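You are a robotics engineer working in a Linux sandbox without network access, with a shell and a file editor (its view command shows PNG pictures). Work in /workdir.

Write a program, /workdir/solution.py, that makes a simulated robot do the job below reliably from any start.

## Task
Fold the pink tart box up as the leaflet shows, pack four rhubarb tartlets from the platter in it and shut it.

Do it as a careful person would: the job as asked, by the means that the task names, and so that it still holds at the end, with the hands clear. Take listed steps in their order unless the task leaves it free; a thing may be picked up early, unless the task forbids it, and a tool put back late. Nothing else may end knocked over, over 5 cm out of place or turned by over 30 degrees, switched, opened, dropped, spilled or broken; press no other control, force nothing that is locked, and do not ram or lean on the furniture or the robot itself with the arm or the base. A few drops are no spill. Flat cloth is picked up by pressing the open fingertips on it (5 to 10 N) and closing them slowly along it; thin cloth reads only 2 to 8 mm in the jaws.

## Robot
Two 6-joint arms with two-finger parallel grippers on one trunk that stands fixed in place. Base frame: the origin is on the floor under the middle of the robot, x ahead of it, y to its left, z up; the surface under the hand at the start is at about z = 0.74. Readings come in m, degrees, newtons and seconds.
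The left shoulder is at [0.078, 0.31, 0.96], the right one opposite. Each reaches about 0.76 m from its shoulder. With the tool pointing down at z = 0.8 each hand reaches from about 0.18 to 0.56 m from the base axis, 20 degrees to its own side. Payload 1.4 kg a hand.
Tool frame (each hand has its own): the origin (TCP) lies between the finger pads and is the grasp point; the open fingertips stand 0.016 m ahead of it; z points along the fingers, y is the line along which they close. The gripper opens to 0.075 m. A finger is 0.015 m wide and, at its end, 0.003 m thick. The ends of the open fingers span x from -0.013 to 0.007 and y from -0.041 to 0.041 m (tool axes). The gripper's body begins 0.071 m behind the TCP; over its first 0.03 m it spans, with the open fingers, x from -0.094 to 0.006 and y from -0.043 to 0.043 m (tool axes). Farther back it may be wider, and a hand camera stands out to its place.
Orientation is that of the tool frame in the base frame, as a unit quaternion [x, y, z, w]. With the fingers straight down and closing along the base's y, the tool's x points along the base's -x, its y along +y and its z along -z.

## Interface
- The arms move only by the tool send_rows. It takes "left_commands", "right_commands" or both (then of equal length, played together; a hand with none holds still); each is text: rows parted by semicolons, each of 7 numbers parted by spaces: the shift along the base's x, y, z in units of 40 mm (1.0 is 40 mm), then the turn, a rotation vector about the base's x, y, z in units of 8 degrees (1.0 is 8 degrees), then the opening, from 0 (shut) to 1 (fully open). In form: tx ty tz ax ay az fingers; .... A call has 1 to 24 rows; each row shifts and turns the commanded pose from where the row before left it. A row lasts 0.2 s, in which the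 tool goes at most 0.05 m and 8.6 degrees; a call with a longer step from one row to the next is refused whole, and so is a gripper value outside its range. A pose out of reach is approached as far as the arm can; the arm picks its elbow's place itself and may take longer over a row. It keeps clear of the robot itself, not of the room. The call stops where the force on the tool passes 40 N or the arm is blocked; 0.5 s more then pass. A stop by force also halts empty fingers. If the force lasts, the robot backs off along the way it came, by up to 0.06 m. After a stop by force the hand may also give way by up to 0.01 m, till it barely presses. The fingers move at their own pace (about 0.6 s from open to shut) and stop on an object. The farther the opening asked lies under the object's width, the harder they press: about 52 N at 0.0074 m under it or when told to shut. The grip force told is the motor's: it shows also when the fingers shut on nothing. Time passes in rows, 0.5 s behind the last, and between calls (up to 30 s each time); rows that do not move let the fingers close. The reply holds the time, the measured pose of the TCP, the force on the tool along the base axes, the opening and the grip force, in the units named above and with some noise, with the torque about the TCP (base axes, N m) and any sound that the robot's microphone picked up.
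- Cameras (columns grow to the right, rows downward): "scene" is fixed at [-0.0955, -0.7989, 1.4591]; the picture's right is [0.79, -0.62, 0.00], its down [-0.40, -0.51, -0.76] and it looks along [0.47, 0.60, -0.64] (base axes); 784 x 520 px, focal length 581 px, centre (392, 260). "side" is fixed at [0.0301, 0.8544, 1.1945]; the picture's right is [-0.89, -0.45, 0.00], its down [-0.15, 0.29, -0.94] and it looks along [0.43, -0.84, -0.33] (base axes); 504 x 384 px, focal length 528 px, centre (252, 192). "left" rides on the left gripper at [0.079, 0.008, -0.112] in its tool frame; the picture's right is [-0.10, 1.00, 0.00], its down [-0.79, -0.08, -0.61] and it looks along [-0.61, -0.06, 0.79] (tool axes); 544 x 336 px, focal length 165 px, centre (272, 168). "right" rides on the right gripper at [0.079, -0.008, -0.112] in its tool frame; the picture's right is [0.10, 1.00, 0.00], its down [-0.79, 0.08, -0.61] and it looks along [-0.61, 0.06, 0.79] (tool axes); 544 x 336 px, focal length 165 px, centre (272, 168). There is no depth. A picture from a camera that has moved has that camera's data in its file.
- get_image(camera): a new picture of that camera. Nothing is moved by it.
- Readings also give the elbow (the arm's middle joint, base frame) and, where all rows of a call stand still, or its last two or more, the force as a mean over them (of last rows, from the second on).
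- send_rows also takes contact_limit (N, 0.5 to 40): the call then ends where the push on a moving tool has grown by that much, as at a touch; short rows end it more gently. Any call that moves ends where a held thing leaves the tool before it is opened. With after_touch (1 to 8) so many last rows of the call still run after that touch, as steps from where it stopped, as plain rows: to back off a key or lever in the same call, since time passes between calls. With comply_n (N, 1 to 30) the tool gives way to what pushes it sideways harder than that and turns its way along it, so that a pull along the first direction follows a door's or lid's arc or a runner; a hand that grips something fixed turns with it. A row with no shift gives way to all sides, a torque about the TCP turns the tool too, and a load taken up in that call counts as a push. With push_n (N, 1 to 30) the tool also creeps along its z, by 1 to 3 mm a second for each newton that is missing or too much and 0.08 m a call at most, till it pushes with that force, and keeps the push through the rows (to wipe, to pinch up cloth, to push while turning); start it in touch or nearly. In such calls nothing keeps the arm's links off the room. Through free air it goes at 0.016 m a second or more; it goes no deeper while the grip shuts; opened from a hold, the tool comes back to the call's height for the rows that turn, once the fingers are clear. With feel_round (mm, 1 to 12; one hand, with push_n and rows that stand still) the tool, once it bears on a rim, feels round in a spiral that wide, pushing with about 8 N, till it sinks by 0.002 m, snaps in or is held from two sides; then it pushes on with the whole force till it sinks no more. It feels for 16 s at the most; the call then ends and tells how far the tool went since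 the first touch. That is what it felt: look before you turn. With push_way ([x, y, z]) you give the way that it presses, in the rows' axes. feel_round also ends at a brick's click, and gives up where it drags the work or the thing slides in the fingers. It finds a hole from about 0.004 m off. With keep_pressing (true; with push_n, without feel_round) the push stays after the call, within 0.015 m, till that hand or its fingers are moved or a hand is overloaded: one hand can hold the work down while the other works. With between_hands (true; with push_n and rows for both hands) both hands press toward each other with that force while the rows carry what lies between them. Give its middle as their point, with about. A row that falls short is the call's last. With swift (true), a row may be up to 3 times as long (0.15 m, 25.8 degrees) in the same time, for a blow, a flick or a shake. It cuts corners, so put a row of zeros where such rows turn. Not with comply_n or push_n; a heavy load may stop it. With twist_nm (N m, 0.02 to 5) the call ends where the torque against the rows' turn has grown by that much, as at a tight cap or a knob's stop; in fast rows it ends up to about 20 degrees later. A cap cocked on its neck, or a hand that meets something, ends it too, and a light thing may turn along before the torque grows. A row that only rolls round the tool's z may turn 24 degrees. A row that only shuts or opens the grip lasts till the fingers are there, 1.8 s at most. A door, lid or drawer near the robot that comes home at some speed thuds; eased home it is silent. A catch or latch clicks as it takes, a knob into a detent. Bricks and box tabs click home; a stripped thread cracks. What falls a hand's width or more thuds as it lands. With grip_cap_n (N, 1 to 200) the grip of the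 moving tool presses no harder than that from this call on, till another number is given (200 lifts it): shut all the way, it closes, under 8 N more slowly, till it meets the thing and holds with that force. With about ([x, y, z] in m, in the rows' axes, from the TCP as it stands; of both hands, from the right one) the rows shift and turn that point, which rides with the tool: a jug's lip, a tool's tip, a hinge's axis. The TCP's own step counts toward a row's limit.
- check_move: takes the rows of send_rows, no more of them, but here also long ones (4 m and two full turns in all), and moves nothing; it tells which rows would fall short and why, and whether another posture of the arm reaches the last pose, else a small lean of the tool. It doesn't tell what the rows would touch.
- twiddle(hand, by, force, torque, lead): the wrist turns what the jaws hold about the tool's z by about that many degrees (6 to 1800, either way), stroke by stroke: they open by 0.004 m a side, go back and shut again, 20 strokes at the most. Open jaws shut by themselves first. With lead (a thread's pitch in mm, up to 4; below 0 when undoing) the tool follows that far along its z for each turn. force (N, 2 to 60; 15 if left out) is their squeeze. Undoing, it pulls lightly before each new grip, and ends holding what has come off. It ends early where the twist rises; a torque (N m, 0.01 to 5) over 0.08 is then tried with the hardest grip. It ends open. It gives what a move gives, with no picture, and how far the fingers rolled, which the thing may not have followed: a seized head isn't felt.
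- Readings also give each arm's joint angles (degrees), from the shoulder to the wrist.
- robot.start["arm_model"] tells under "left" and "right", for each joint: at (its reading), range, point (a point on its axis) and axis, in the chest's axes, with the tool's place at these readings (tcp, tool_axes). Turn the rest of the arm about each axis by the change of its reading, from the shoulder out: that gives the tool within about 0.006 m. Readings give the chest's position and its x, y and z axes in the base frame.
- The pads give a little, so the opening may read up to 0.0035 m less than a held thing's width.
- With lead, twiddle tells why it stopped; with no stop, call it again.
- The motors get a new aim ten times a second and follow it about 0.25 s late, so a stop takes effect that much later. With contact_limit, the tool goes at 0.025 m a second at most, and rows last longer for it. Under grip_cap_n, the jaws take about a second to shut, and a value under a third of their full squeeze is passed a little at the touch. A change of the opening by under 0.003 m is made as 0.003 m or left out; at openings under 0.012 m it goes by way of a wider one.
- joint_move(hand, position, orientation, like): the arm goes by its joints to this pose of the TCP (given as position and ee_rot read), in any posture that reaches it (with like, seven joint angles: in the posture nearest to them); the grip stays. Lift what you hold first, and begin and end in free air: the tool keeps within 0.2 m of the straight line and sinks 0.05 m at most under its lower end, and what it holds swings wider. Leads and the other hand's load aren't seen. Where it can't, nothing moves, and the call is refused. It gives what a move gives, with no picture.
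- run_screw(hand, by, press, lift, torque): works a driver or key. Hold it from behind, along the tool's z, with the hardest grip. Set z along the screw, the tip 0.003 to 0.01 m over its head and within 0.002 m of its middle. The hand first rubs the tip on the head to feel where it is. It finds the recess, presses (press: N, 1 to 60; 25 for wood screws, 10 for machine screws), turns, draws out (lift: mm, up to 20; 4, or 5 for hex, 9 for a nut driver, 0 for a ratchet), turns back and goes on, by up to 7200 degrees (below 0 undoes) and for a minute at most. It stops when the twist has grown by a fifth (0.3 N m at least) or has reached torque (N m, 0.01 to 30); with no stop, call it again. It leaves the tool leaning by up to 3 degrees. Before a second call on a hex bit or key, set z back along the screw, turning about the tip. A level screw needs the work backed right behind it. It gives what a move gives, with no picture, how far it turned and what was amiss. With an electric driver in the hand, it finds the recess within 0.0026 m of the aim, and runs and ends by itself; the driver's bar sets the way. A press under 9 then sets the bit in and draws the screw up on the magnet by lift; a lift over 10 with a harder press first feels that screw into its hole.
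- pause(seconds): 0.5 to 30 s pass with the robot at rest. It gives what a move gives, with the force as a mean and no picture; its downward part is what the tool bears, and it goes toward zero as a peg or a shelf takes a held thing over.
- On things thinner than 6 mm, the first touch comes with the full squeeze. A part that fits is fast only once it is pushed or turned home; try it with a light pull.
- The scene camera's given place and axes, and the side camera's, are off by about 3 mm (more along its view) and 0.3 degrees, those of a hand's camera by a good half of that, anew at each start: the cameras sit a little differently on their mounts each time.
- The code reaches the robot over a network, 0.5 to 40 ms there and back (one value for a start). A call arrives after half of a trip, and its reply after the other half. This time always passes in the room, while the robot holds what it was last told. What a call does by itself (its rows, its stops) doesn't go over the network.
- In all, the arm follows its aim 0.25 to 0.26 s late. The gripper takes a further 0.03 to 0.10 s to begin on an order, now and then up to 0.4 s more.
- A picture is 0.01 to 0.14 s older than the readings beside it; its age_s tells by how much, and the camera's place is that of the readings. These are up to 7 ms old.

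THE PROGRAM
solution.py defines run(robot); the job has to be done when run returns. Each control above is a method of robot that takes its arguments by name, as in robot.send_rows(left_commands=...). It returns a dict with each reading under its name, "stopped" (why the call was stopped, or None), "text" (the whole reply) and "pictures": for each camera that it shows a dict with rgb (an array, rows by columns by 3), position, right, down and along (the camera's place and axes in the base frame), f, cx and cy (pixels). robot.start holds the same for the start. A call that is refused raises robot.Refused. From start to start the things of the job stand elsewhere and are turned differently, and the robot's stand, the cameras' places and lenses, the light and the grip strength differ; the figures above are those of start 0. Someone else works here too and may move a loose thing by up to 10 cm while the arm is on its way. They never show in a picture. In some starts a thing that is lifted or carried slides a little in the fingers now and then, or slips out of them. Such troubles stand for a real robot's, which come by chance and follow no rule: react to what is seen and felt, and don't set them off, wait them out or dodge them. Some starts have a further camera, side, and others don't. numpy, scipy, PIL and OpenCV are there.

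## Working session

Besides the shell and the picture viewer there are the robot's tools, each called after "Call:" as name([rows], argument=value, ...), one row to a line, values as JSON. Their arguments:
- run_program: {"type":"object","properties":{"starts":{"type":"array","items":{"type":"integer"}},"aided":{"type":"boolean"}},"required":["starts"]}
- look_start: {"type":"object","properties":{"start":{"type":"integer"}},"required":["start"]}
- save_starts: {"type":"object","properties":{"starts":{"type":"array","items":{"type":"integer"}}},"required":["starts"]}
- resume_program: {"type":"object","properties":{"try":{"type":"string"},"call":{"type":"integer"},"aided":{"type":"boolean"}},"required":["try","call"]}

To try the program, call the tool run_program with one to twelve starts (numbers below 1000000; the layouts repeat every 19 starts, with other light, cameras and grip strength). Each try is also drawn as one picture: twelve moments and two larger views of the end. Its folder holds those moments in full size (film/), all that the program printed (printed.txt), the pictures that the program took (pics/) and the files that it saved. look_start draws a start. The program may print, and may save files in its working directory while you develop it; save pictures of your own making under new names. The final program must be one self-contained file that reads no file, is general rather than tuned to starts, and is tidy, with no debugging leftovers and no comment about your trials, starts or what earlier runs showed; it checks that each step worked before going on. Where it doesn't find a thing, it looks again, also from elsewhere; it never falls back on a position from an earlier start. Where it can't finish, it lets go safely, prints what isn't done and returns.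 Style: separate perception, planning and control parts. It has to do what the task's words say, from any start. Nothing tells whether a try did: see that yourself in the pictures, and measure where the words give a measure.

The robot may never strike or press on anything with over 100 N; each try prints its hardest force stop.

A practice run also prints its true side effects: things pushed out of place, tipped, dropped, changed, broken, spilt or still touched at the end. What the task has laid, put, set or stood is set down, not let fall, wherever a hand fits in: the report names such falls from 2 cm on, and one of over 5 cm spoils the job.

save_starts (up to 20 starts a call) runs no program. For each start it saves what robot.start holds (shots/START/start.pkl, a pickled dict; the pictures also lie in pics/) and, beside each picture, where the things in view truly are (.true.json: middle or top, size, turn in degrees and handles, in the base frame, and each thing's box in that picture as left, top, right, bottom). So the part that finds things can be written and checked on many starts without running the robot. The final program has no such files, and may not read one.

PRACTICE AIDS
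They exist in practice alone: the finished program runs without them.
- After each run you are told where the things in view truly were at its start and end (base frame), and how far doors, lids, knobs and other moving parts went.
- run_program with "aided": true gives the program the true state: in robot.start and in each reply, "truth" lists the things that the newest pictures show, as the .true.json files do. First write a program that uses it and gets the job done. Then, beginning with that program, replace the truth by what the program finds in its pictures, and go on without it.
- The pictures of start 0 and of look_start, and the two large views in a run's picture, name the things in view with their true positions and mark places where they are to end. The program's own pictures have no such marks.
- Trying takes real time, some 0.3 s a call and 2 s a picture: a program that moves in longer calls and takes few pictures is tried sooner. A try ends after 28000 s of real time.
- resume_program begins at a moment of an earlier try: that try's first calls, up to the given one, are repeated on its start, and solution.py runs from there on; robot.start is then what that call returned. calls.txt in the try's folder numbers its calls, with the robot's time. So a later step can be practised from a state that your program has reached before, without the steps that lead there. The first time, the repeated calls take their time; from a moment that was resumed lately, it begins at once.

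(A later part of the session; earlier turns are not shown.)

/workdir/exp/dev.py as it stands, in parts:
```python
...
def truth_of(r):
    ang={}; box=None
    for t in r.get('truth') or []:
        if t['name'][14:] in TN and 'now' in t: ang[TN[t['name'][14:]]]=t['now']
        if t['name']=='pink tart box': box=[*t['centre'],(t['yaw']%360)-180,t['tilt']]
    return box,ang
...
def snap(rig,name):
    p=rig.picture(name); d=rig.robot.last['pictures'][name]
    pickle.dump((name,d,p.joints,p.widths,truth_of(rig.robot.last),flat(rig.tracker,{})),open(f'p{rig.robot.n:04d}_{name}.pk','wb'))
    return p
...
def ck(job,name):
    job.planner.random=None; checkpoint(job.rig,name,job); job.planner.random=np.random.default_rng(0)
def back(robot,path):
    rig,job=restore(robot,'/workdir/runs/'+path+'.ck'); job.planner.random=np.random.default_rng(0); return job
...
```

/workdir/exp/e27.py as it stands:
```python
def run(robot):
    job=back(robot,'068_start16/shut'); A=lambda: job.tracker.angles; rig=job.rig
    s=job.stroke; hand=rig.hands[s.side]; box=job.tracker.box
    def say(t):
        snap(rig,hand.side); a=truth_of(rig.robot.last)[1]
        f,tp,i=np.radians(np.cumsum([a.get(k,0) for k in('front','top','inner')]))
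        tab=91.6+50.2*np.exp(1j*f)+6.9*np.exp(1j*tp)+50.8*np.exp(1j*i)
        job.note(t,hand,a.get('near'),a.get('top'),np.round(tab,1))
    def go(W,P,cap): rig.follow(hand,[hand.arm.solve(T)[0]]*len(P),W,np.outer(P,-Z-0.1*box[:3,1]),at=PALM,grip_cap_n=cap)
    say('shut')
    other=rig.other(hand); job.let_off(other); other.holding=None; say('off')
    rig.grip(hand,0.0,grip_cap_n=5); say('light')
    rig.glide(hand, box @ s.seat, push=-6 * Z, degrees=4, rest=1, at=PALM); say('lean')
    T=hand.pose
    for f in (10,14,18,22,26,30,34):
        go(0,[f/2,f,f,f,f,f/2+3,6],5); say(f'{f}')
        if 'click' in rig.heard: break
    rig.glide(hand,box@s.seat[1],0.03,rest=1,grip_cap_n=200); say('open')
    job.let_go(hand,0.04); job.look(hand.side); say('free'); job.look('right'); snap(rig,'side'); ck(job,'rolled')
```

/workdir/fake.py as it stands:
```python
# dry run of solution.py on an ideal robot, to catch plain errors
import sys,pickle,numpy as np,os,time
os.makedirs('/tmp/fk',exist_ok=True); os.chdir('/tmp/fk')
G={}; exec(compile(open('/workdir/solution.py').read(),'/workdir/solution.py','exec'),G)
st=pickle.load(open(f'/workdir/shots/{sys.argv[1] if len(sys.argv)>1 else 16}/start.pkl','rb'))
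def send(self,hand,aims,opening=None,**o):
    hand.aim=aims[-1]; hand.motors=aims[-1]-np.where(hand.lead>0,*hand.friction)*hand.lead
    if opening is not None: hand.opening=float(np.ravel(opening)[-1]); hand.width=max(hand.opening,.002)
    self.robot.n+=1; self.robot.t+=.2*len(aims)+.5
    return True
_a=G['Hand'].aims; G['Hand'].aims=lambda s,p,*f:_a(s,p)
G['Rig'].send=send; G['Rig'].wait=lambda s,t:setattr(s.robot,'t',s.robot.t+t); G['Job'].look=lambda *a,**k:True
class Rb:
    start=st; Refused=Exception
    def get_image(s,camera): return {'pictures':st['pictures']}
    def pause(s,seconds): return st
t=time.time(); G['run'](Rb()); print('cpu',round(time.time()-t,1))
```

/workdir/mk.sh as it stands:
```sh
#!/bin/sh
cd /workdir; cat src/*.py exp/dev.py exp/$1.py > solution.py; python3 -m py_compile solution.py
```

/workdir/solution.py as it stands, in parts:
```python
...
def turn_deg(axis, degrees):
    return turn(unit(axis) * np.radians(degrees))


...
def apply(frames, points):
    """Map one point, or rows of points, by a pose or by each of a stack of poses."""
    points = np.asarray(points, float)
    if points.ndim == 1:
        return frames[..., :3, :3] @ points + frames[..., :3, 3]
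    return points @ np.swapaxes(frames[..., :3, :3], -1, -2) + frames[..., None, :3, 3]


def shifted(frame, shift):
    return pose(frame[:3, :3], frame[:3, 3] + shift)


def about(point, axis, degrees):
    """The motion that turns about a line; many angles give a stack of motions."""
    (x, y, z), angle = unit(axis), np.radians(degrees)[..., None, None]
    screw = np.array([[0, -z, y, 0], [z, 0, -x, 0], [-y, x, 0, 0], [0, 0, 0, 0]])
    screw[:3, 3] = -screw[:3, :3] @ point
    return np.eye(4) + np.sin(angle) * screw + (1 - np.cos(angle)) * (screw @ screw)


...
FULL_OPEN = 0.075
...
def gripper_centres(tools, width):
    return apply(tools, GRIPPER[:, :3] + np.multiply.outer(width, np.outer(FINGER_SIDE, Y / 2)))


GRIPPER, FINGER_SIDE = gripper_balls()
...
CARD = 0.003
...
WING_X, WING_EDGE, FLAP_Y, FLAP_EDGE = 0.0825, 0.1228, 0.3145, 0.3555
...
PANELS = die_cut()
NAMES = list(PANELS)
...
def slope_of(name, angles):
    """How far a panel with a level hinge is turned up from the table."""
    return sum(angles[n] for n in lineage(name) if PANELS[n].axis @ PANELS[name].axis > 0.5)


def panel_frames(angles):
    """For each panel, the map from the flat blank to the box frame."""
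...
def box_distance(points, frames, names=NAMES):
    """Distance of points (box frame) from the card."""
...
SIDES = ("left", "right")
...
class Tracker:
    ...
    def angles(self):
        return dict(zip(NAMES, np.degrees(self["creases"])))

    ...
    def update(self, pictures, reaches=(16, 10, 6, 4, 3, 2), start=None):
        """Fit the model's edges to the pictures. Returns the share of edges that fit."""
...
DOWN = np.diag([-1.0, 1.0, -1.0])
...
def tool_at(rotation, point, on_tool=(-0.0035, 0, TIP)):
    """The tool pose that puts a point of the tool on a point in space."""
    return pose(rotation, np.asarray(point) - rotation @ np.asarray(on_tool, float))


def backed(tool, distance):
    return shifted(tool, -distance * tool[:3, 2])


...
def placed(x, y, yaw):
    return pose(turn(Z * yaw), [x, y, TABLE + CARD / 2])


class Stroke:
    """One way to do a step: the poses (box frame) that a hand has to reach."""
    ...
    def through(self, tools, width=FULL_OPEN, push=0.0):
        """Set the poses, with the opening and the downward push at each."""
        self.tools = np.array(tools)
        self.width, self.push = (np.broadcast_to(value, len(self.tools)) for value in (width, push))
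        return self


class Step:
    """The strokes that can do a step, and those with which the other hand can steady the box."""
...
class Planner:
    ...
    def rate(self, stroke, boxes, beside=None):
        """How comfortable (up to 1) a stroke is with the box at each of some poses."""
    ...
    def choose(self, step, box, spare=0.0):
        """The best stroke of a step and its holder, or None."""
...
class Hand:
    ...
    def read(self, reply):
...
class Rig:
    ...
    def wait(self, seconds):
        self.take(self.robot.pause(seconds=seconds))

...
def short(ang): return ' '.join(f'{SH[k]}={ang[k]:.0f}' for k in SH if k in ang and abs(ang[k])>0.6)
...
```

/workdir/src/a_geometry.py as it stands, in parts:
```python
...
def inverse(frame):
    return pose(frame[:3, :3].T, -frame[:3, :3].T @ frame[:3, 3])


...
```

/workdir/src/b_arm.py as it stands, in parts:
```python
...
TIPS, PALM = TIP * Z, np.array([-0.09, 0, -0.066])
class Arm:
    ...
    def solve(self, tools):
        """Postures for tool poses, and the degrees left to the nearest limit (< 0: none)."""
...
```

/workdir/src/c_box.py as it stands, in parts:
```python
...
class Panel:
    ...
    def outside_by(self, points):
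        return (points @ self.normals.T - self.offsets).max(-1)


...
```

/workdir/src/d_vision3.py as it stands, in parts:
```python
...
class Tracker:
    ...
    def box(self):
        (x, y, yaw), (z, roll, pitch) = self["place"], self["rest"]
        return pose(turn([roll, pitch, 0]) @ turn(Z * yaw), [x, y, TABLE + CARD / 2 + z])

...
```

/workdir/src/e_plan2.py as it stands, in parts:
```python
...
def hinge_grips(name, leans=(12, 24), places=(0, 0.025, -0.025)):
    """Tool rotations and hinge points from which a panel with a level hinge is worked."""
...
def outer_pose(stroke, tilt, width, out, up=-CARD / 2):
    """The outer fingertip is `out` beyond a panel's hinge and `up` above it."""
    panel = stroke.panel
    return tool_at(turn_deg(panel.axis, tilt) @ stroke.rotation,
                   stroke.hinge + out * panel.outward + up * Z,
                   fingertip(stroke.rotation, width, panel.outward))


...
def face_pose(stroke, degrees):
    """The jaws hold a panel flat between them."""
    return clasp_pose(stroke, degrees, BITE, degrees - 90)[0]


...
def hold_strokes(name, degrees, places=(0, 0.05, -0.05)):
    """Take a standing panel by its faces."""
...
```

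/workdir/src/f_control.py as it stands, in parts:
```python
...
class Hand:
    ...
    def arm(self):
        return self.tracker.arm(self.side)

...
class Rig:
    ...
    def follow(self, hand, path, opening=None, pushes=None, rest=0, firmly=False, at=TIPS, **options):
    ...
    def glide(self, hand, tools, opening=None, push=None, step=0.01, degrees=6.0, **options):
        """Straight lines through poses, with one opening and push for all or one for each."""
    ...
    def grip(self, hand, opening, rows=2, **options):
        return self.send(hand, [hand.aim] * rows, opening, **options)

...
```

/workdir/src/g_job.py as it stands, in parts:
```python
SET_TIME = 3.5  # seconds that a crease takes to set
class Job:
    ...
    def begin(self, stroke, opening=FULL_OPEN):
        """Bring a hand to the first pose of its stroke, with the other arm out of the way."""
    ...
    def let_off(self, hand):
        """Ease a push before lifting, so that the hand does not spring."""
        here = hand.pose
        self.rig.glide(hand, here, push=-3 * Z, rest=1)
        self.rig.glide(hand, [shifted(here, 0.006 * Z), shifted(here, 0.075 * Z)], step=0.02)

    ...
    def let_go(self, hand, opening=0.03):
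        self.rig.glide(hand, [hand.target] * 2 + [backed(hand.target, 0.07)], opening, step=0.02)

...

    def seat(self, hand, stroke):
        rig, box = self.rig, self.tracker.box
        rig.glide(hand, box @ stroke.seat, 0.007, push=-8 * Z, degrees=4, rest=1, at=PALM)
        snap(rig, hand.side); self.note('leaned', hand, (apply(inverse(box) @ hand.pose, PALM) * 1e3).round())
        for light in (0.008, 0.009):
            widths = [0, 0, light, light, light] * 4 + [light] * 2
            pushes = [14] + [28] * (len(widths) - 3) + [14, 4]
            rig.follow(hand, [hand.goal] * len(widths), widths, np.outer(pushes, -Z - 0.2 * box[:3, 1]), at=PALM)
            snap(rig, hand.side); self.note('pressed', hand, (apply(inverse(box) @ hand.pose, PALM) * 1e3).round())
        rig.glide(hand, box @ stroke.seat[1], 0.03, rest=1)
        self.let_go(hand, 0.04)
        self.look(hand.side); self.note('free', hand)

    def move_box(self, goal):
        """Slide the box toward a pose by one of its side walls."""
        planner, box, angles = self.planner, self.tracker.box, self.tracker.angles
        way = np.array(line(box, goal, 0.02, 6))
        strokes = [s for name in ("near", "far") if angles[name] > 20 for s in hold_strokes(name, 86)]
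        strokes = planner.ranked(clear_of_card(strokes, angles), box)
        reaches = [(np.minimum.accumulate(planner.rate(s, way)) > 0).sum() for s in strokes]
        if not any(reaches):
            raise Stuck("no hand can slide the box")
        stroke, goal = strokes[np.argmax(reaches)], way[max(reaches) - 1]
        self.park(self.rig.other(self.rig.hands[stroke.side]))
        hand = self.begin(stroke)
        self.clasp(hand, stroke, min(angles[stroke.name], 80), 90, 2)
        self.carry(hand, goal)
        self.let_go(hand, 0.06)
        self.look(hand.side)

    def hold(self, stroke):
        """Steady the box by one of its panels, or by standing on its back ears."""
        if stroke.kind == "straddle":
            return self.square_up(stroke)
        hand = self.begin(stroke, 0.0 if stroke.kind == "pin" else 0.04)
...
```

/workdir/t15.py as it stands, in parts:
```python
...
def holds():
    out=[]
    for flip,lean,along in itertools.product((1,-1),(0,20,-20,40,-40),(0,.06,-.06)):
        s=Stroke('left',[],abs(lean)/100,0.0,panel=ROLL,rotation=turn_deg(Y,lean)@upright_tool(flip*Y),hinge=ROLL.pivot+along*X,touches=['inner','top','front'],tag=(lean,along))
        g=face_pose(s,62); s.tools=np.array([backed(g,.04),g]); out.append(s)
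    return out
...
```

Call:
resume_program(try="runs/068_start16", call=329, aided=true)

```text
start 16: the program ran to its end; ended at 635 s after 29 calls; force stops 0; side effects: pie box front is still touched; pie box inner is still touched; picture: runs/072_start16/film.png
truly, at the start (base frame, m): pink tart box middle [0.365, -0.046, 0.741], turned -169.0 degrees; rhubarb tartlet middle [0.386, 0.232, 0.76], turned -79.0 degrees; pink tart box inside top [0.365, -0.047, 0.743], turned -169.0 degrees; rhubarb tartlet middle [0.37, 0.319, 0.76], turned -42.0 degrees; rhubarb tartlet middle [0.294, 0.215, 0.76], turned -5.0 degrees; rhubarb tartlet middle [0.278, 0.302, 0.76], turned 32.0 degrees; pink tart box right front ear middle [0.233, 0.049, 0.741], turned to -0.0 degrees (shut 90.0, open 0.0); pink tart box front wall middle [0.343, 0.069, 0.741], turned to -0.0 degrees (shut 90.0, open 0.0); pink tart box wall top middle [0.338, 0.097, 0.741], turned to -0.0 degrees (shut 90.0, open 0.0); pink tart box inner wall middle [0.333, 0.124, 0.741], turned to 0.0 degrees (shut 90.0, open 0.0); pink tart box right side middle [0.255, -0.066, 0.741], turned to 0.0 degrees (shut 90.0, open 0.0); platter middle [0.332, 0.267, 0.744], turned 101.0 degrees; pink tart box left front ear middle [0.453, 0.09, 0.741], turned to -0.0 degrees (shut 90.0, open 0.0); pink tart box left side middle [0.474, -0.025, 0.741], turned to 0.0 degrees (shut 90.0, open 0.0); pink tart box right back ear middle [0.276, -0.18, 0.741], turned to 0.0 degrees (shut 90.0, open 0.0); pink tart box back wall middle [0.386, -0.161, 0.741], turned to -0.0 degrees (shut 90.0, open 0.0)
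truly, at the end (base frame, m): pink tart box middle [0.422, -0.155, 0.779], turned -166.0 degrees; rhubarb tartlet middle [0.386, 0.232, 0.76], turned -79.0 degrees; pink tart box inside top [0.422, -0.157, 0.781], turned -166.0 degrees; rhubarb tartlet middle [0.37, 0.319, 0.76], turned -42.0 degrees; rhubarb tartlet middle [0.294, 0.215, 0.76], turned -5.0 degrees; rhubarb tartlet middle [0.278, 0.302, 0.76], turned 32.0 degrees; pink tart box right front ear middle [0.349, -0.084, 0.82], turned to 89.3 degrees (shut 90.0, open 0.0); pink tart box inner wall middle [0.411, -0.085, 0.821], turned to 101.5 degrees (shut 90.0, open 0.0); pink tart box front wall middle [0.404, -0.066, 0.81], turned to 87.1 degrees (shut 90.0, open 0.0); pink tart box wall top middle [0.409, -0.067, 0.837], turned to 37.9 degrees (shut 90.0, open 0.0); pink tart box right back ear middle [0.39, -0.26, 0.808], turned to 81.7 degrees (shut 90.0, open 0.0); pink tart box right side middle [0.342, -0.177, 0.817], turned to 86.8 degrees (shut 90.0, open 0.0); pink tart box back wall middle [0.45, -0.268, 0.771], turned to -1.1 degrees (shut 90.0, open 0.0); pink tart box left back ear middle [0.507, -0.232, 0.79], turned to 77.1 degrees (shut 90.0, open 0.0); pink tart box left side middle [0.51, -0.134, 0.791], turned to 86.8 degrees (shut 90.0, open 0.0); pink tart box right lid wing middle [0.402, -0.4, 0.793], turned to 91.2 degrees (shut 90.0, open 0.0)
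truly, parts that move: pink tart box right front ear turns from 90 (shut) to 0 (open) degrees: -0 at the start, -0 to 89.5 on the way, 89.3 at the end; pink tart box front wall turns from 90 (shut) to 0 (open) degrees: -0 at the start, -0 to 90.7 on the way, 87.1 at the end; pink tart box wall top turns from 90 (shut) to 0 (open) degrees: -0 at the start, -0 to 59.2 on the way, 37.9 at the end; pink tart box inner wall turns from 90 (shut) to 0 (open) degrees: 0 at the start, 0 to 124.3 on the way, 101.5 at the end; pink tart box right side turns from 90 (shut) to 0 (open) degrees: 0 at the start, 0 to 91.9 on the way, 86.8 at the end; pink tart box left front ear turns from 90 (shut) to 0 (open) degrees: -0 at the start, -0 to -0 on the way, -0 at the end; pink tart box left side turns from 90 (shut) to 0 (open) degrees: 0 at the start, 0 to 91.9 on the way, 86.8 at the end; pink tart box right back ear turns from 90 (shut) to 0 (open) degrees: 0 at the start, 0 to 83.8 on the way, 81.7 at the end
330 shut -45,81,13 t-0.8 w8.4 F1,1,11 g43 b-2,-3,3 91.9 54.4 (84.7+3.3j)
333 off -45,81,12 t-0.6 w8.4 F0,2,13 g42 b-2,-3,3 in=122 top=58 FB=77 NB=82 91.8 57.7 (85.2+3j)
335 light -45,81,12 t-0.6 w8.4 F0,1,12 g42 b-2,-3,3 91.8 57.8 (85.1+3j)
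337 lean -49,84,16 t-0.9 w8.4 F-4,3,7 g41 b-6,0,1 91.8 58.5 (85.2+3j)
339 10 -47,83,17 t-1.1 w8.4 F1,-2,6 g41 b-6,0,1 91.8 58.6 (85.2+2.9j)
341 14 -48,84,16 t-0.9 w8.4 F0,-1,5 g41 b-6,0,1 91.8 58.7 (85.1+2.9j)
343 18 -47,84,16 t-0.9 w8.4 F1,-2,5 g42 b-6,0,1 91.8 58.8 (85.1+2.9j)
345 22 -47,82,17 t-0.9 w8.4 F-1,0,6 g42 b-6,0,1 91.8 58.9 (85.2+2.9j)
347 26 -46,82,16 t-1.0 w8.4 F1,-2,7 g42 b-6,0,1 91.8 59.0 (85.2+2.9j)
349 30 -48,85,15 t-0.6 w8.4 F-3,3,4 g42 b-6,0,1 bk=-2 91.8 59.1 (85.2+2.9j)
351 34 -46,83,16 t-1.0 w8.4 F-2,0,6 g42 b-6,0,1 91.8 59.2 (85.2+2.9j)
353 open -52,86,13 t-0.5 w30.4 F4,-3,0 g0 b-9,8,0 in=108 fr=89 top=44 N=87 bk=-0 F=87 87.0 44.5 (63.5+10.7j)
L0.2 356 free -44,56,74 t-6.6 w40.3 F-4,4,-1 g3 b-7,-1,2 tilt8 in=101 fr=87 top=38 86.8 37.9 (55.2+19.1j)
L0.1 CHECKPOINT rolled call 358 t 634.5
```

```bash
cd /workdir; sed -i "s/    rig.grip(hand,0.0,grip_cap_n=5); say('light')/    rig.grip(hand,0.0125); say('loose'); rig.grip(hand,0.0,grip_cap_n=5); say('light')/" exp/e27.py; ./mk.sh e27; python3 fake.py 2>&1 | tail -1
```

```text
cpu 0.1
```

Call:
resume_program(try="runs/068_start16", call=329, aided=true)

```text
start 16: the program ran to its end; ended at 637 s after 31 calls; force stops 0; side effects: none; picture: runs/073_start16/film.png
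truly, at the start (base frame, m): pink tart box middle [0.365, -0.046, 0.741], turned -169.0 degrees; rhubarb tartlet middle [0.386, 0.232, 0.76], turned -79.0 degrees; pink tart box inside top [0.365, -0.047, 0.743], turned -169.0 degrees; rhubarb tartlet middle [0.37, 0.319, 0.76], turned -42.0 degrees; rhubarb tartlet middle [0.294, 0.215, 0.76], turned -5.0 degrees; rhubarb tartlet middle [0.278, 0.302, 0.76], turned 32.0 degrees; pink tart box right front ear middle [0.233, 0.049, 0.741], turned to -0.0 degrees (shut 90.0, open 0.0); pink tart box front wall middle [0.343, 0.069, 0.741], turned to -0.0 degrees (shut 90.0, open 0.0); pink tart box wall top middle [0.338, 0.097, 0.741], turned to -0.0 degrees (shut 90.0, open 0.0); pink tart box inner wall middle [0.333, 0.124, 0.741], turned to 0.0 degrees (shut 90.0, open 0.0); pink tart box right side middle [0.255, -0.066, 0.741], turned to 0.0 degrees (shut 90.0, open 0.0); platter middle [0.332, 0.267, 0.744], turned 101.0 degrees; pink tart box left front ear middle [0.453, 0.09, 0.741], turned to -0.0 degrees (shut 90.0, open 0.0); pink tart box left side middle [0.474, -0.025, 0.741], turned to 0.0 degrees (shut 90.0, open 0.0); pink tart box right back ear middle [0.276, -0.18, 0.741], turned to 0.0 degrees (shut 90.0, open 0.0); pink tart box back wall middle [0.386, -0.161, 0.741], turned to -0.0 degrees (shut 90.0, open 0.0)
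truly, at the end (base frame, m): pink tart box middle [0.39, -0.168, 0.742], turned -166.0 degrees; rhubarb tartlet middle [0.386, 0.232, 0.76], turned -79.0 degrees; pink tart box inside top [0.39, -0.17, 0.743], turned -166.0 degrees; rhubarb tartlet middle [0.37, 0.319, 0.76], turned -42.0 degrees; rhubarb tartlet middle [0.294, 0.215, 0.76], turned -5.0 degrees; rhubarb tartlet middle [0.278, 0.302, 0.76], turned 32.0 degrees; pink tart box wall top middle [0.369, -0.082, 0.792], turned to 78.9 degrees (shut 90.0, open 0.0); pink tart box inner wall middle [0.37, -0.086, 0.768], turned to 100.2 degrees (shut 90.0, open 0.0); pink tart box front wall middle [0.368, -0.079, 0.767], turned to 89.5 degrees (shut 90.0, open 0.0); pink tart box left back ear middle [0.47, -0.246, 0.767], turned to 77.1 degrees (shut 90.0, open 0.0); pink tart box right side middle [0.305, -0.189, 0.767], turned to 88.8 degrees (shut 90.0, open 0.0); pink tart box left side middle [0.475, -0.147, 0.767], turned to 88.8 degrees (shut 90.0, open 0.0); pink tart box right back ear middle [0.354, -0.272, 0.767], turned to 81.7 degrees (shut 90.0, open 0.0); pink tart box back wall middle [0.418, -0.281, 0.742], turned to -0.1 degrees (shut 90.0, open 0.0); pink tart box left lid wing middle [0.525, -0.373, 0.761], turned to 90.0 degrees (shut 90.0, open 0.0); pink tart box lid middle [0.444, -0.39, 0.741], turned to 0.1 degrees (shut 90.0, open 0.0)
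truly, parts that move: pink tart box right front ear turns from 90 (shut) to 0 (open) degrees: -0 at the start, -0 to 89.6 on the way, 89.6 at the end; pink tart box front wall turns from 90 (shut) to 0 (open) degrees: -0 at the start, -0 to 90.7 on the way, 89.5 at the end; pink tart box wall top turns from 90 (shut) to 0 (open) degrees: -0 at the start, -0 to 80.4 on the way, 78.9 at the end; pink tart box inner wall turns from 90 (shut) to 0 (open) degrees: 0 at the start, 0 to 124.3 on the way, 100.2 at the end; pink tart box right side turns from 90 (shut) to 0 (open) degrees: 0 at the start, 0 to 91.9 on the way, 88.8 at the end; pink tart box left front ear turns from 90 (shut) to 0 (open) degrees: -0 at the start, -0 to -0 on the way, -0 at the end; pink tart box left side turns from 90 (shut) to 0 (open) degrees: 0 at the start, 0 to 91.9 on the way, 88.8 at the end; pink tart box right back ear turns from 90 (shut) to 0 (open) degrees: 0 at the start, 0 to 83.8 on the way, 81.7 at the end
330 shut -45,81,13 t-0.8 w8.4 F1,1,11 g43 b-2,-3,3 91.9 54.4 (84.7+3.3j)
333 off -45,81,12 t-0.7 w8.4 F0,2,13 g42 b-2,-3,3 in=122 top=58 NB=82 FB=77 91.8 57.7 (85.2+3j)
335 loose -42,78,5 t-1.6 w12.8 F-1,2,6 g4 b0,-4,3 top=51 F=90 90.3 51.4 (81+3.9j)
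337 light -42,77,4 t-1.8 w12.8 F-1,2,7 g3 b0,-6,2 90.3 51.5 (81.1+3.9j)
339 lean -54,89,20 t0.7 w12.2 F-5,3,8 g3 b-16,7,1 tilt9 top=54 90.3 54.0 (82+3.5j)
341 10 -54,88,22 t0.7 w12.2 F-2,2,4 g3 b-16,7,1 tilt9 90.3 54.1 (82.1+3.5j)
343 14 -53,88,21 t0.4 w12.2 F-4,4,0 g2 b-15,4,0 tilt9 90.2 54.3 (82.1+3.5j)
345 18 -52,85,22 t-0.2 w9.6 F-4,3,0 g7 b-14,2,0 tilt8 top=57 90.3 57.4 (84.6+3.1j)
347 22 -52,85,20 t-0.1 w9.3 F-3,2,-1 g5 b-15,1,0 tilt8 in=119 top=60 90.3 60.2 (85.1+2.8j)
349 26 -54,87,18 t0.0 w9.3 F-5,4,0 g6 b-14,2,0 tilt8 in=115 top=65 90.2 65.0 (85.2+2.3j)
351 30 -53,85,20 t-0.2 w9.3 F-4,4,0 g6 b-15,2,0 tilt7 in=108 top=72 N=88 F=88 88.5 72.2 (85.2+1.5j)
   ! 352 heard click, click
353 34 -54,86,18 t-0.1 w9.3 F-1,1,2 g6 b-15,2,0 tilt7 in=100 top=80 88.8 80.4 (85.2+0.6j)
355 open -52,91,6 t0.9 w30.2 F4,-4,-1 g0 b-15,-5,-1 88.8 78.9 (83.9+0.8j)
L0.3 358 free -16,74,59 t-4.5 w40.3 F-2,1,-1 g0 b-8,5,2 88.8 78.9 (84+0.8j)
L0.4 CHECKPOINT rolled call 360 t 636.3
```

```bash
cd /workdir; cat > exp/e27.py <<'E'
def run(robot):
    job=back(robot,'068_start16/shut'); A=lambda: job.tracker.angles; rig=job.rig
    s=job.stroke; hand=rig.hands[s.side]; box=job.tracker.box
    def say(t):
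        snap(rig,hand.side); a=truth_of(rig.robot.last)[1]
        f,tp,i=np.radians(np.cumsum([a.get(k,0) for k in('front','top','inner')]))
        tab=91.6+50.2*np.exp(1j*f)+6.9*np.exp(1j*tp)+50.8*np.exp(1j*i)
        job.note(t,hand,a.get('near'),a.get('top'),np.round(tab,1))
    def go(W,P,cap): rig.follow(hand,[hand.arm.solve(T)[0]]*len(P),W,np.outer(P,-Z-0.1*box[:3,1]),at=PALM,grip_cap_n=cap)
    rig.glide(hand, box @ s.seat, 0.016, push=np.outer((0,3,8),-Z)-2*box[:3,1], degrees=4, rest=1, at=PALM); say('lean')
    other=rig.other(hand); job.let_off(other); other.holding=None; say('off')
    rig.grip(hand,0.0,grip_cap_n=200); say('shut')
    T=hand.pose
    for f in (18,22,26,30,34):
        go([0,0,0]+[.012,.012,.006]*3+[.012]*3,[f/2]+[f]*12+[f/2+3,6],200); say(f'{f}')
        if 'click' in rig.heard: break
    rig.glide(hand,box@s.seat[1],0.03,rest=1,grip_cap_n=200); say('open')
    job.let_go(hand,0.04); job.look(hand.side); say('free'); job.look('right'); snap(rig,'side'); ck(job,'rolled')
E
./mk.sh e27; python3 fake.py 2>&1 | tail -1
```

```text
cpu 0.1
```

Call:
resume_program(try="runs/068_start16", call=329, aided=true)

```text
start 16: the program ran to its end; ended at 633 s after 20 calls; force stops 0; side effects: none; picture: runs/074_start16/film.png
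truly, at the start (base frame, m): pink tart box middle [0.365, -0.046, 0.741], turned -169.0 degrees; rhubarb tartlet middle [0.386, 0.232, 0.76], turned -79.0 degrees; pink tart box inside top [0.365, -0.047, 0.743], turned -169.0 degrees; rhubarb tartlet middle [0.37, 0.319, 0.76], turned -42.0 degrees; rhubarb tartlet middle [0.294, 0.215, 0.76], turned -5.0 degrees; rhubarb tartlet middle [0.278, 0.302, 0.76], turned 32.0 degrees; pink tart box right front ear middle [0.233, 0.049, 0.741], turned to -0.0 degrees (shut 90.0, open 0.0); pink tart box front wall middle [0.343, 0.069, 0.741], turned to -0.0 degrees (shut 90.0, open 0.0); pink tart box wall top middle [0.338, 0.097, 0.741], turned to -0.0 degrees (shut 90.0, open 0.0); pink tart box inner wall middle [0.333, 0.124, 0.741], turned to 0.0 degrees (shut 90.0, open 0.0); pink tart box right side middle [0.255, -0.066, 0.741], turned to 0.0 degrees (shut 90.0, open 0.0); platter middle [0.332, 0.267, 0.744], turned 101.0 degrees; pink tart box left front ear middle [0.453, 0.09, 0.741], turned to -0.0 degrees (shut 90.0, open 0.0); pink tart box left side middle [0.474, -0.025, 0.741], turned to 0.0 degrees (shut 90.0, open 0.0); pink tart box right back ear middle [0.276, -0.18, 0.741], turned to 0.0 degrees (shut 90.0, open 0.0); pink tart box back wall middle [0.386, -0.161, 0.741], turned to -0.0 degrees (shut 90.0, open 0.0)
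truly, at the end (base frame, m): pink tart box middle [0.4, -0.166, 0.742], turned -165.0 degrees; rhubarb tartlet middle [0.386, 0.232, 0.76], turned -79.0 degrees; pink tart box inside top [0.401, -0.168, 0.743], turned -165.0 degrees; rhubarb tartlet middle [0.37, 0.319, 0.76], turned -42.0 degrees; rhubarb tartlet middle [0.294, 0.215, 0.76], turned -5.0 degrees; rhubarb tartlet middle [0.278, 0.302, 0.76], turned 32.0 degrees; pink tart box wall top middle [0.377, -0.081, 0.792], turned to 86.0 degrees (shut 90.0, open 0.0); pink tart box inner wall middle [0.378, -0.084, 0.767], turned to 93.1 degrees (shut 90.0, open 0.0); pink tart box front wall middle [0.376, -0.078, 0.767], turned to 89.4 degrees (shut 90.0, open 0.0); pink tart box left back ear middle [0.483, -0.242, 0.767], turned to 77.0 degrees (shut 90.0, open 0.0); pink tart box right side middle [0.317, -0.189, 0.767], turned to 89.1 degrees (shut 90.0, open 0.0); pink tart box right back ear middle [0.368, -0.271, 0.767], turned to 81.5 degrees (shut 90.0, open 0.0); pink tart box back wall middle [0.431, -0.279, 0.742], turned to -0.0 degrees (shut 90.0, open 0.0); pink tart box left side middle [0.484, -0.143, 0.767], turned to 89.1 degrees (shut 90.0, open 0.0); pink tart box lid middle [0.461, -0.386, 0.741], turned to 0.0 degrees (shut 90.0, open 0.0); pink tart box left lid wing middle [0.541, -0.368, 0.761], turned to 89.8 degrees (shut 90.0, open 0.0)
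truly, parts that move: pink tart box right front ear turns from 90 (shut) to 0 (open) degrees: -0 at the start, -0 to -0 on the way, -0 at the end; pink tart box front wall turns from 90 (shut) to 0 (open) degrees: -0 at the start, -0 to 90.7 on the way, 89.4 at the end; pink tart box wall top turns from 90 (shut) to 0 (open) degrees: -0 at the start, -0 to 86.5 on the way, 86 at the end; pink tart box inner wall turns from 90 (shut) to 0 (open) degrees: 0 at the start, 0 to 124.3 on the way, 93.1 at the end; pink tart box right side turns from 90 (shut) to 0 (open) degrees: 0 at the start, 0 to 91.9 on the way, 89.1 at the end; pink tart box left front ear turns from 90 (shut) to 0 (open) degrees: -0 at the start, -0 to -0 on the way, -0 at the end; pink tart box left side turns from 90 (shut) to 0 (open) degrees: 0 at the start, 0 to 91.9 on the way, 89.1 at the end; pink tart box right back ear turns from 90 (shut) to 0 (open) degrees: 0 at the start, 0 to 83.8 on the way, 81.5 at the end
331 lean -48,76,13 t-1.8 w15.4 F-4,4,6 g0 b-2,-3,3 top=45 FB=78 91.9 45.2 (77.3+5j)
334 off -48,77,14 t-1.9 w15.7 F-3,3,6 g0 b-2,-3,3 N=89 NB=82 F=89 89.0 45.1 (76.8+5.1j)
336 shut -49,79,14 t-1.5 w8.4 F-2,2,5 g50 b-4,-4,1 tilt2 in=123 top=56 bk=-2 89.1 56.5 (85.1+3.1j)
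338 18 -46,73,16 t-2.7 w12.5 F-4,3,0 g2 b-2,-11,0 in=117 bk=0 87.8 56.6 (80.5+3.5j)
340 22 -45,67,13 t-4.2 w13.3 F2,-1,4 g1 b-3,-16,0 in=107 top=67 88.2 67.0 (80.1+2.4j)
   ! 341 heard click, click
342 26 -45,67,8 t-4.6 w12.2 F0,0,3 g0 b-2,-17,0 in=93 top=86 89.1 86.5 (83.9-0.1j)
344 open -54,91,7 t0.5 w30.2 F4,-4,-1 g0 b-5,-5,0 89.1 86.0 (83.9-0j)
L0.1 347 free -15,66,78 t-6.7 w40.3 F-5,4,-1 g0 b-5,0,-1 89.1 86.0 (83.9-0j)
L0.5 CHECKPOINT rolled call 349 t 632.8
```

```bash
cd /workdir
python3 - <<'E'
s=open('src/g_job.py').read()
a=s.index("    def seat(self"); b=s.index("    def move_box")
s=s[:a]+'''    def seat(self, hand, stroke):
        """Press the roll down with the palm while the jaws work its tabs over the slots."""
        rig, box = self.rig, self.tracker.box
        rig.glide(hand, box @ stroke.seat, 0.016, np.outer((0, 3, 8), -Z) - 2 * box[:3, 1], degrees=4, rest=1, at=PALM)
        self.note('leaned', hand)
        self.let_off(rig.other(hand))
        rig.other(hand).holding, rig.heard = None, ""
        rig.grip(hand, 0.0)
        widths = [0] * 3 + [0.012, 0.012, 0.006] * 3 + [0.012] * 3
        for force in (28, 31, 34, 34):
            pushes = [force / 2] + [force] * (len(widths) - 3) + [force / 2 + 3, 6]
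            rig.follow(hand, [hand.q] * len(widths), widths, np.outer(pushes, -Z), at=PALM)
            snap(rig, hand.side); self.note('pressed', hand)
            if "click" in rig.heard:
                break
        rig.glide(hand, hand.pose, 0.03, rest=1)
        rig.glide(hand, box @ stroke.away, 0.04, step=0.02)
        self.look(hand.side); self.note('free', hand)

    def lift_back(self, stroke):
        rig = self.rig
        hand = self.begin(stroke, 0.04)
        self.look(hand.side)
        box = self.tracker.box
        rig.glide(hand, box @ stroke.tools[1], step=0.015)
        rig.grip(hand, 0.0, grip_cap_n=200); self.note('gripped', hand)
        for tool in box @ stroke.tools[2:-3]:
            rig.glide(hand, tool, step=0.025); snap(rig, 'side'); self.note('lift', hand)
        rig.wait(SET_TIME)
        rig.glide(hand, box @ stroke.tools[-3:-1], step=0.025, rest=1); self.note('back', hand)
        self.let_go(hand, 0.05)
        self.look(hand.side); self.note('free', hand)

'''+s[b:]
open('src/g_job.py','w').write(s)
s=open('src/e_plan2.py').read()
s=s.rstrip()+'''


def back_step(angles):
    """Lift the lid by its flap, which bends the back wall up."""
    strokes, back = hinge_grips("flap", (15, 30), (0, -0.04)), PANELS["back"]
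    for stroke in strokes:
        grip = face_pose(stroke, angles["flap"])
        tools = [about(back.pivot, back.axis, a) @ grip for a in (0, 16, 32, 48, 64, 48, 30)]
        stroke.through([backed(grip, 0.06), *tools, backed(tools[-1], 0.07)], 0.04)
    return Step(angles, strokes, front_holds())


def front_holds():
    return [stroke.through([shifted(tool, -0.0035 * Y) for tool in stroke.tools], stroke.width)
            for stroke in hold_strokes("front", 90)]


def lid_pose(stroke, degrees, tilt=-50):
    """The outer fingertip touches the outside of the lid, `degrees` along its way shut."""
    lid = panel_frames({"back": min(degrees, 90), "lid": max(degrees - 90, 0)})["lid"]
    spot = apply(lid, (0, 0.028 - FLAP_Y, -CARD / 2)) - stroke.panel.pivot
    return outer_pose(stroke, tilt, FULL_OPEN, -spot[1], spot[2])


def lid_step(angles, degrees):
    """Push the back wall upright and the lid on toward shut."""
    strokes, start = hinge_grips("back", (15, 30), (0, -0.03)), slope_of("lid", angles) - 5
    for stroke in strokes:
        stroke.way = np.array([lid_pose(stroke, a) for a in np.linspace(start, degrees, 2 + int((degrees - start) / 15))])
        stroke.through([backed(stroke.way[0], 0.05), *stroke.way])
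    return Step(angles, strokes, front_holds())


'''
open('src/e_plan2.py','w').write(s)
E
cat > t22.py <<'E'
import sys,pickle
G={}; exec(compile(open('/workdir/solution.py').read(),'solution.py','exec'),G); globals().update(G)
job=back(None,'074_start16/rolled'); tr=job.tracker; P=job.planner; A=tr.angles; print(short(A),tr['place'])
for nm,st in (('back',back_step(A)),('lid',lid_step({**A,'back':25},110)),('shut',lid_step({**A,'back':45},180))):
    print(nm,len(st.strokes),len(st.holders),len(front_holds()))
    print([ (s.side[0],round(P.rate(s,tr.box[None])[0],1)) for s in st.strokes if s.side=='right'])
    print([ (s.side[0],round(P.rate(s,tr.box[None])[0],1)) for s in st.holders if s.side=='left'])
    print(P.choose(st,tr.box))
E
./mk.sh e27; python3 t22.py | sed 's/np.float64//g'
```

```text
N=89 F=89 fr=89 top=86 in=93 flap=101 NF=88 NB=81 FF=82 FB=77 NW=91 FW=90 [ 0.3982 -0.1655  0.2606]
back 32 30 60
[('r', (-9.0)), ('r', (-9.0)), ('r', (-4.2)), ('r', (-9.0)), ('r', (-9.0)), ('r', (-9.0)), ('r', (-9.0)), ('r', (0.8)), ('r', (1.0)), ('r', (1.0)), ('r', (1.0)), ('r', (1.0)), ('r', (1.0)), ('r', (-4.5)), ('r', (-3.2)), ('r', (-6.1))]
[('l', (1.0)), ('l', (1.0)), ('l', (-3.2)), ('l', (-0.3)), ('l', (1.0)), ('l', (-0.3)), ('l', (-0.2)), ('l', (-2.9)), ('l', (0.7)), ('l', (1.0)), ('l', (-0.4)), ('l', (0.3)), ('l', (-4.2)), ('l', (-2.9)), ('l', (1.0))]
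(<Stroke object at 0x7f4afb38e8d0>, <Stroke object at 0x7f4afb3cc1d0>)
lid 40 30 60
[('r', (-5.4)), ('r', (-5.6)), ('r', (-6.3)), ('r', (-5.9)), ('r', (-9.0)), ('r', (-9.0)), ('r', (-7.3)), ('r', (-6.3)), ('r', (-10.3)), ('r', (-8.7)), ('r', (-7.8)), ('r', (-6.4)), ('r', (-4.7)), ('r', (-4.4)), ('r', (-1.3)), ('r', (-1.0)), ('r', (-10.5)), ('r', (-8.9)), ('r', (-12.8)), ('r', (-11.0))]
[('l', (1.0)), ('l', (1.0)), ('l', (-3.2)), ('l', (-0.3)), ('l', (1.0)), ('l', (-0.3)), ('l', (-0.2)), ('l', (-2.9)), ('l', (0.7)), ('l', (1.0)), ('l', (-0.4)), ('l', (0.3)), ('l', (-4.2)), ('l', (-2.9)), ('l', (1.0))]
None
shut 40 30 60
[('r', (-7.2)), ('r', (-7.1)), ('r', (-9.0)), ('r', (-9.0)), ('r', (-9.0)), ('r', (-9.0)), ('r', (-6.9)), ('r', (-7.0)), ('r', (-9.4)), ('r', (-8.0)), ('r', (-7.0)), ('r', (-5.8)), ('r', (-4.7)), ('r', (-5.0)), ('r', (-1.1)), ('r', (-1.0)), ('r', (-9.6)), ('r', (-8.0)), ('r', (-11.9)), ('r', (-10.1))]
[('l', (1.0)), ('l', (1.0)), ('l', (-3.2)), ('l', (-0.3)), ('l', (1.0)), ('l', (-0.3)), ('l', (-0.2)), ('l', (-2.9)), ('l', (0.7)), ('l', (1.0)), ('l', (-0.4)), ('l', (0.3)), ('l', (-4.2)), ('l', (-2.9)), ('l', (1.0))]
None
```

```bash
cd /workdir; python3 - <<'E'
s=open('src/e_plan2.py').read()
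s=s[:s.index("def back_step")]+'''def lid_angles(degrees):
    """The back wall rises first, then the lid goes over; 180 degrees is shut."""
    return {"back": min(degrees, 90), "lid": max(degrees - 90, 0)}


def lid_frame(degrees):
    return panel_frames(lid_angles(degrees))["lid"]


def front_holds():
    return [stroke.through([shifted(tool, -0.0035 * Y) for tool in stroke.tools], stroke.width)
            for stroke in hold_strokes("front", 90)]


def back_step(angles, degrees=90):
    """Lift the lid by its flap, which bends the back wall up."""
    strokes = hinge_grips("flap", (15, 30, 45), (0, -0.04))
    for stroke in strokes:
        stroke.grip = face_pose(stroke, angles["flap"])
        tools = [lid_frame(a) @ stroke.grip for a in (*np.linspace(0, degrees, 6), 48)]
        stroke.through([backed(tools[0], 0.06), *tools, backed(tools[-1], 0.06)], 0.04)
    return Step(angles, strokes, front_holds())


def lid_pose(stroke, degrees):
    """The shut fingertips touch the outside of the lid; the hand rises as the lid goes down."""
    lean = np.interp(degrees, (70, 160), (stroke.lean, 25))
    rotation = turn_deg(Z, stroke.yaw) @ DOWN @ turn_deg(Y, -lean) @ turn_deg(Z, stroke.roll)
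    return tool_at(rotation, apply(lid_frame(degrees), (stroke.along, 0.03 - FLAP_Y, -0.006)))


def lid_step(angles):
    """Push the back wall upright and the lid on till it is shut."""
    strokes, start = [], slope_of("lid", angles)
    for side, yaw, lean, roll in itertools.product(SIDES, (15, 35, 55, 75), (45, 60, 75), (-90, -45, 0, 45, 90)):
        stroke = Stroke(side, abs(roll) / 300, NAMES, yaw=yaw, lean=lean, roll=roll, along=-0.05)
        way = np.linspace(start, 180, 8)
        tools = [lid_pose(stroke, a) for a in way]
        first = lid_pose(stroke, start - 4)
        rooms = [box_distance(gripper_centres(tool, 0.0), panel_frames({**angles, **lid_angles(a)})) - GRIPPER[:, 3]
                 for tool, a in zip(tools, way)]
        if np.min(rooms) > -0.002:
            strokes.append(stroke.through([backed(first, 0.05), first, *tools], 0.0))
    return Step(angles, strokes)


'''
open('src/e_plan2.py','w').write(s)
E
cat > t22.py <<'E'
import sys,pickle
G={}; exec(compile(open('/workdir/solution.py').read(),'solution.py','exec'),G); globals().update(G)
job=back(None,'074_start16/rolled'); tr=job.tracker; P=job.planner; A=tr.angles; print(short(A),tr['place'])
xs=np.arange(.28,.49,.04); ys=np.arange(-.33,-.02,.05); yaws=(-30,-15,0,15,30)
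boxes=np.array([placed(x,y,np.radians(w)) for x in xs for w in yaws for y in ys])
for nm,st in (('back',back_step(A)),('back120',back_step(A,120)),('shut42',lid_step({**A,'back':42})),('shut60',lid_step({**A,'back':60}))):
    print(nm,len(st.strokes))
    R=np.array([P.rate(s,boxes) for s in st.strokes]); M=R.max(0).reshape(len(xs),len(yaws),len(ys))
    for i,x in enumerate(xs): print(f'{x:.2f}','   '.join(''.join('.' if v<=0 else str(min(9,int(v*10))) for v in r) for r in M[i]))
    if 'shut' in nm: print([(s.yaw,s.lean,s.roll,int((r>.3).sum())) for s,r in zip(st.strokes,R) if s.side=='right'])
E
./mk.sh e27; python3 t22.py | sed 's/np.float64//g'
```

```text
N=89 F=89 fr=89 top=86 in=93 flap=101 NF=88 NB=81 FF=82 FB=77 NW=91 FW=90 [ 0.3982 -0.1655  0.2606]
back 40
0.28 .......   .......   .......   .......   .......
0.32 .......   .......   .......   .......   .......
0.36 .......   .......   .......   .......   .......
0.40 .......   .......   .......   .......   .......
0.44 .......   .......   .......   .......   .......
0.48 .......   .......   .......   .......   .......
back120 40
0.28 .......   .......   .......   .......   .......
0.32 .......   .......   .......   .......   .......
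0.36 .......   .......   .......   .......   .......
0.40 .......   .......   .......   .......   .......
0.44 .......   .......   .......   .......   .......
0.48 .......   .......   .......   .......   .......
shut42 6
0.28 .......   .......   .......   .......   .......
0.32 .......   .......   .......   .......   .......
0.36 .......   .......   .......   ......5   .......
0.40 .......   .......   .......   ......6   .......
0.44 0......   ..0....   ....499   ......7   .......
0.48 9......   ..9..99   ....999   ......7   .......
[(55, 75, 90, 12), (75, 75, -90, 0), (75, 75, 90, 2)]
shut60 30
0.28 .......   .......   .......   .......   .......
0.32 .......   .......   .......   .......   .......
0.36 224210.   ..68999   ...3999   ....799   .....33
0.40 9999999   9499999   .098999   ...9999   .....99
0.44 9999999   9999999   .999999   ...9999   .....99
0.48 9999999   9999999   8999999   ..19999   .....99
[(35, 75, 45, 35), (35, 75, 90, 50), (55, 60, 45, 30), (55, 60, 90, 60), (55, 75, -90, 0), (55, 75, 45, 14), (55, 75, 90, 25), (75, 45, 90, 50), (75, 60, -90, 0), (75, 60, 90, 38), (75, 75, -90, 0), (75, 75, -45, 0), (75, 75, 0, 4), (75, 75, 45, 5), (75, 75, 90, 12)]
```

```bash
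cd /workdir; python3 - <<'E'
s=open('src/e_plan2.py').read()
s=s[:s.index("def back_step")]+'''def back_step(angles, degrees=96):
    """Lift the lid by a wing, which bends the back wall up."""
    strokes = [s for name in ("near wing", "far wing") for s in hinge_grips(name, (15, 30), (0,))]
    for stroke in strokes:
        stroke.grip = face_pose(stroke, angles[stroke.name] + 2)
        tools = [lid_frame(a) @ stroke.grip for a in (*np.linspace(0, degrees, 6), 48)]
        stroke.through([backed(tools[0], 0.06), *tools, backed(tools[-1], 0.06)], 0.04)
    return Step(angles, strokes, front_holds())


def lid_pose(stroke, degrees):
    """The shut fingers touch the outside of the lid; the hand rises as the lid goes down."""
    lid, lean = lid_frame(degrees), np.interp(degrees, (70, 160), (stroke.lean, 20))
    rotation = turn_deg(Z, stroke.yaw) @ DOWN @ turn_deg(Y, -lean) @ turn_deg(Z, stroke.roll)
    tool = tool_at(rotation, apply(lid, (-0.05, 0.04 - FLAP_Y, -CARD / 2)))
    centres, radii = gripper_centres(inverse(lid) @ tool, 0.0), GRIPPER[:, 3]
    beside = np.maximum(PANELS["lid"].outside_by(centres), 0)
    over = beside < radii
    depth = (centres[over, 2] + np.sqrt(radii[over] ** 2 - beside[over] ** 2)).max() + CARD / 2
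    return shifted(tool, -depth * lid[:3, 2])


def lid_step(angles):
    """Push the back wall upright and the lid on till it is shut."""
    strokes, start = [], slope_of("lid", angles) - 8
    for side, yaw, lean, roll in itertools.product(SIDES, (-20, 0, 20, 40), (45, 60), (0, 45)):
        stroke = Stroke(side, abs(yaw - 20) / 100, NAMES, yaw=yaw, lean=lean, roll=roll)
        tools = [lid_pose(stroke, a) for a in np.linspace(start, 180, 8)]
        strokes.append(stroke.through([backed(tools[0], 0.06), *tools], 0.0))
    return Step(angles, strokes, front_holds())


'''
open('src/e_plan2.py','w').write(s)
E
./mk.sh e27; python3 t22.py | sed 's/np.float64//g'
```

```text
N=89 F=89 fr=89 top=86 in=93 flap=101 NF=88 NB=81 FF=82 FB=77 NW=91 FW=90 [ 0.3982 -0.1655  0.2606]
back 4
0.28 .......   .......   .......   .......   .......
0.32 .......   .......   .......   .......   .......
0.36 .......   .......   .......   .......   .......
0.40 .......   .......   .......   .......   .......
0.44 .......   .......   .......   .......   .......
0.48 .......   .......   .......   .......   .......
back120 0Traceback (most recent call last):
  File "/workdir/t22.py", line 8, in <module>
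    R=np.array([P.rate(s,boxes) for s in st.strokes]); M=R.max(0).reshape(len(xs),len(yaws),len(ys))
                                                         ~~~~~^^^
    return umr_maximum(a, axis, None, out, keepdims, initial, where)
ValueError: zero-size array to reduction operation maximum which has no identity
```

```bash
cd /workdir; python3 - <<'E'
s=open('src/e_plan2.py').read()
s=s.replace('''    """Lift the lid by a wing, which bends the back wall up."""
    strokes = [s for name in ("near wing", "far wing") for s in hinge_grips(name, (15, 30), (0,))]''','''    """Lift the lid by its flap, which bends the back wall up."""
    strokes = hinge_grips("flap", (15, 30, 45), (0, -0.04))''').replace("angles[stroke.name] + 2",'angles["flap"] - 3')
open('src/e_plan2.py','w').write(s)
s=open('t22.py').read()
s=s.replace("('back',back_step(A)),('back120',back_step(A,120))","('back',back_step(A,75)),('back90',back_step(A,88))")
s+='''
for s in back_step(A,90).strokes:
    if s.side=='right' and s.hinge[0]<0 and s.rotation[0,2]>0.4:
        q,m=tr.arm('right').solve(tr.box@s.tools); print(s.rotation[:,2]); print(np.c_[np.degrees(q),m].round()[1:-2])
'''
open('t22.py','w').write(s)
E
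./mk.sh e27; python3 t22.py | sed 's/np.float64//g'
```

```text
N=89 F=89 fr=89 top=86 in=93 flap=101 NF=88 NB=81 FF=82 FB=77 NW=91 FW=90 [ 0.3982 -0.1655  0.2606]
back 42
0.28 .......   6......   99.....   99954..   9999999
0.32 .......   8......   9950...   9999983   9999999
0.36 .......   93.....   9999...   9999998   9999999
0.40 0......   99.....   9999722   9999999   9999999
0.44 7......   998....   9999952   9999999   5555555
0.48 8......   99931..   9999983   9999999   .......
back90 42
0.28 .......   .......   .......   .......   .......
0.32 .......   .......   .......   .......   .......
0.36 .......   .......   .......   .......   .......
0.40 .......   .......   .......   .......   ......0
0.44 .......   .......   .......   ......0   .......
0.48 .......   .......   .......   ...1477   .......
shut42 32
0.28 .......   .......   .......   .......   .......
0.32 .......   .......   2......   .....00   ....238
0.36 3......   763....   93333..   8888999   ....999
0.40 31.....   963....   9999995   9999999   9999999
0.44 32.....   9993...   9999999   9999999   9999999
0.48 93.....   9999421   9999999   9999999   9999999
[(-20, 45, 0, 0), (-20, 45, 45, 69), (-20, 60, 0, 0), (-20, 60, 45, 56), (0, 45, 0, 0), (0, 45, 45, 63), (0, 60, 0, 0), (0, 60, 45, 52), (20, 45, 0, 0), (20, 45, 45, 51), (20, 60, 0, 0), (20, 60, 45, 48), (40, 45, 0, 72), (40, 45, 45, 48), (40, 60, 0, 45), (40, 60, 45, 39)]
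shut60 32
0.28 .......   .......   .......   .......   .......
0.32 .......   .......   2......   .....00   ....999
0.36 9......   99.....   99998..   8889999   .699999
0.40 9......   991....   9999999   9999999   9999999
0.44 9......   99992.0   9999999   9999999   9999999
0.48 9932333   9999999   9999999   9999999   9999999
[(-20, 45, 0, 59), (-20, 45, 45, 83), (-20, 60, 0, 54), (-20, 60, 45, 62), (0, 45, 0, 59), (0, 45, 45, 66), (0, 60, 0, 55), (0, 60, 45, 57), (20, 45, 0, 75), (20, 45, 45, 69), (20, 60, 0, 66), (20, 60, 45, 50), (40, 45, 0, 79), (40, 45, 45, 58), (40, 60, 0, 50), (40, 60, 45, 41)]
[ 0.5    0.    -0.866]
[[ -25.   35.  113.    5.   77.  -39.   62.]
 [ -16.   20.  125.   -3.   94.  -40.   50.]
 [  -3.    9.  134.   -8.  115.  -41.   41.]
 [  14.    6.  139.  -16.  139.  -45.   36.]
 [  29.   14.  141.  -35.  162.  -57.   16.]
 [  41.   54.  127. -149.  172. -153.  -61.]]
[ 0.7071  0.     -0.7071]
[[ -30.   33.  125.  -16.   65.  -39.   50.]
 [ -21.   17.  137.  -23.   81.  -43.   38.]
 [  -7.    4.  146.  -28.  101.  -48.   29.]
 [  10.    1.  152.  -38.  125.  -56.   23.]
 [  28.   11.  154.  -60.  147.  -72.   21.]
 [  42.   39.  148. -113.  161. -111.  -25.]]
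```

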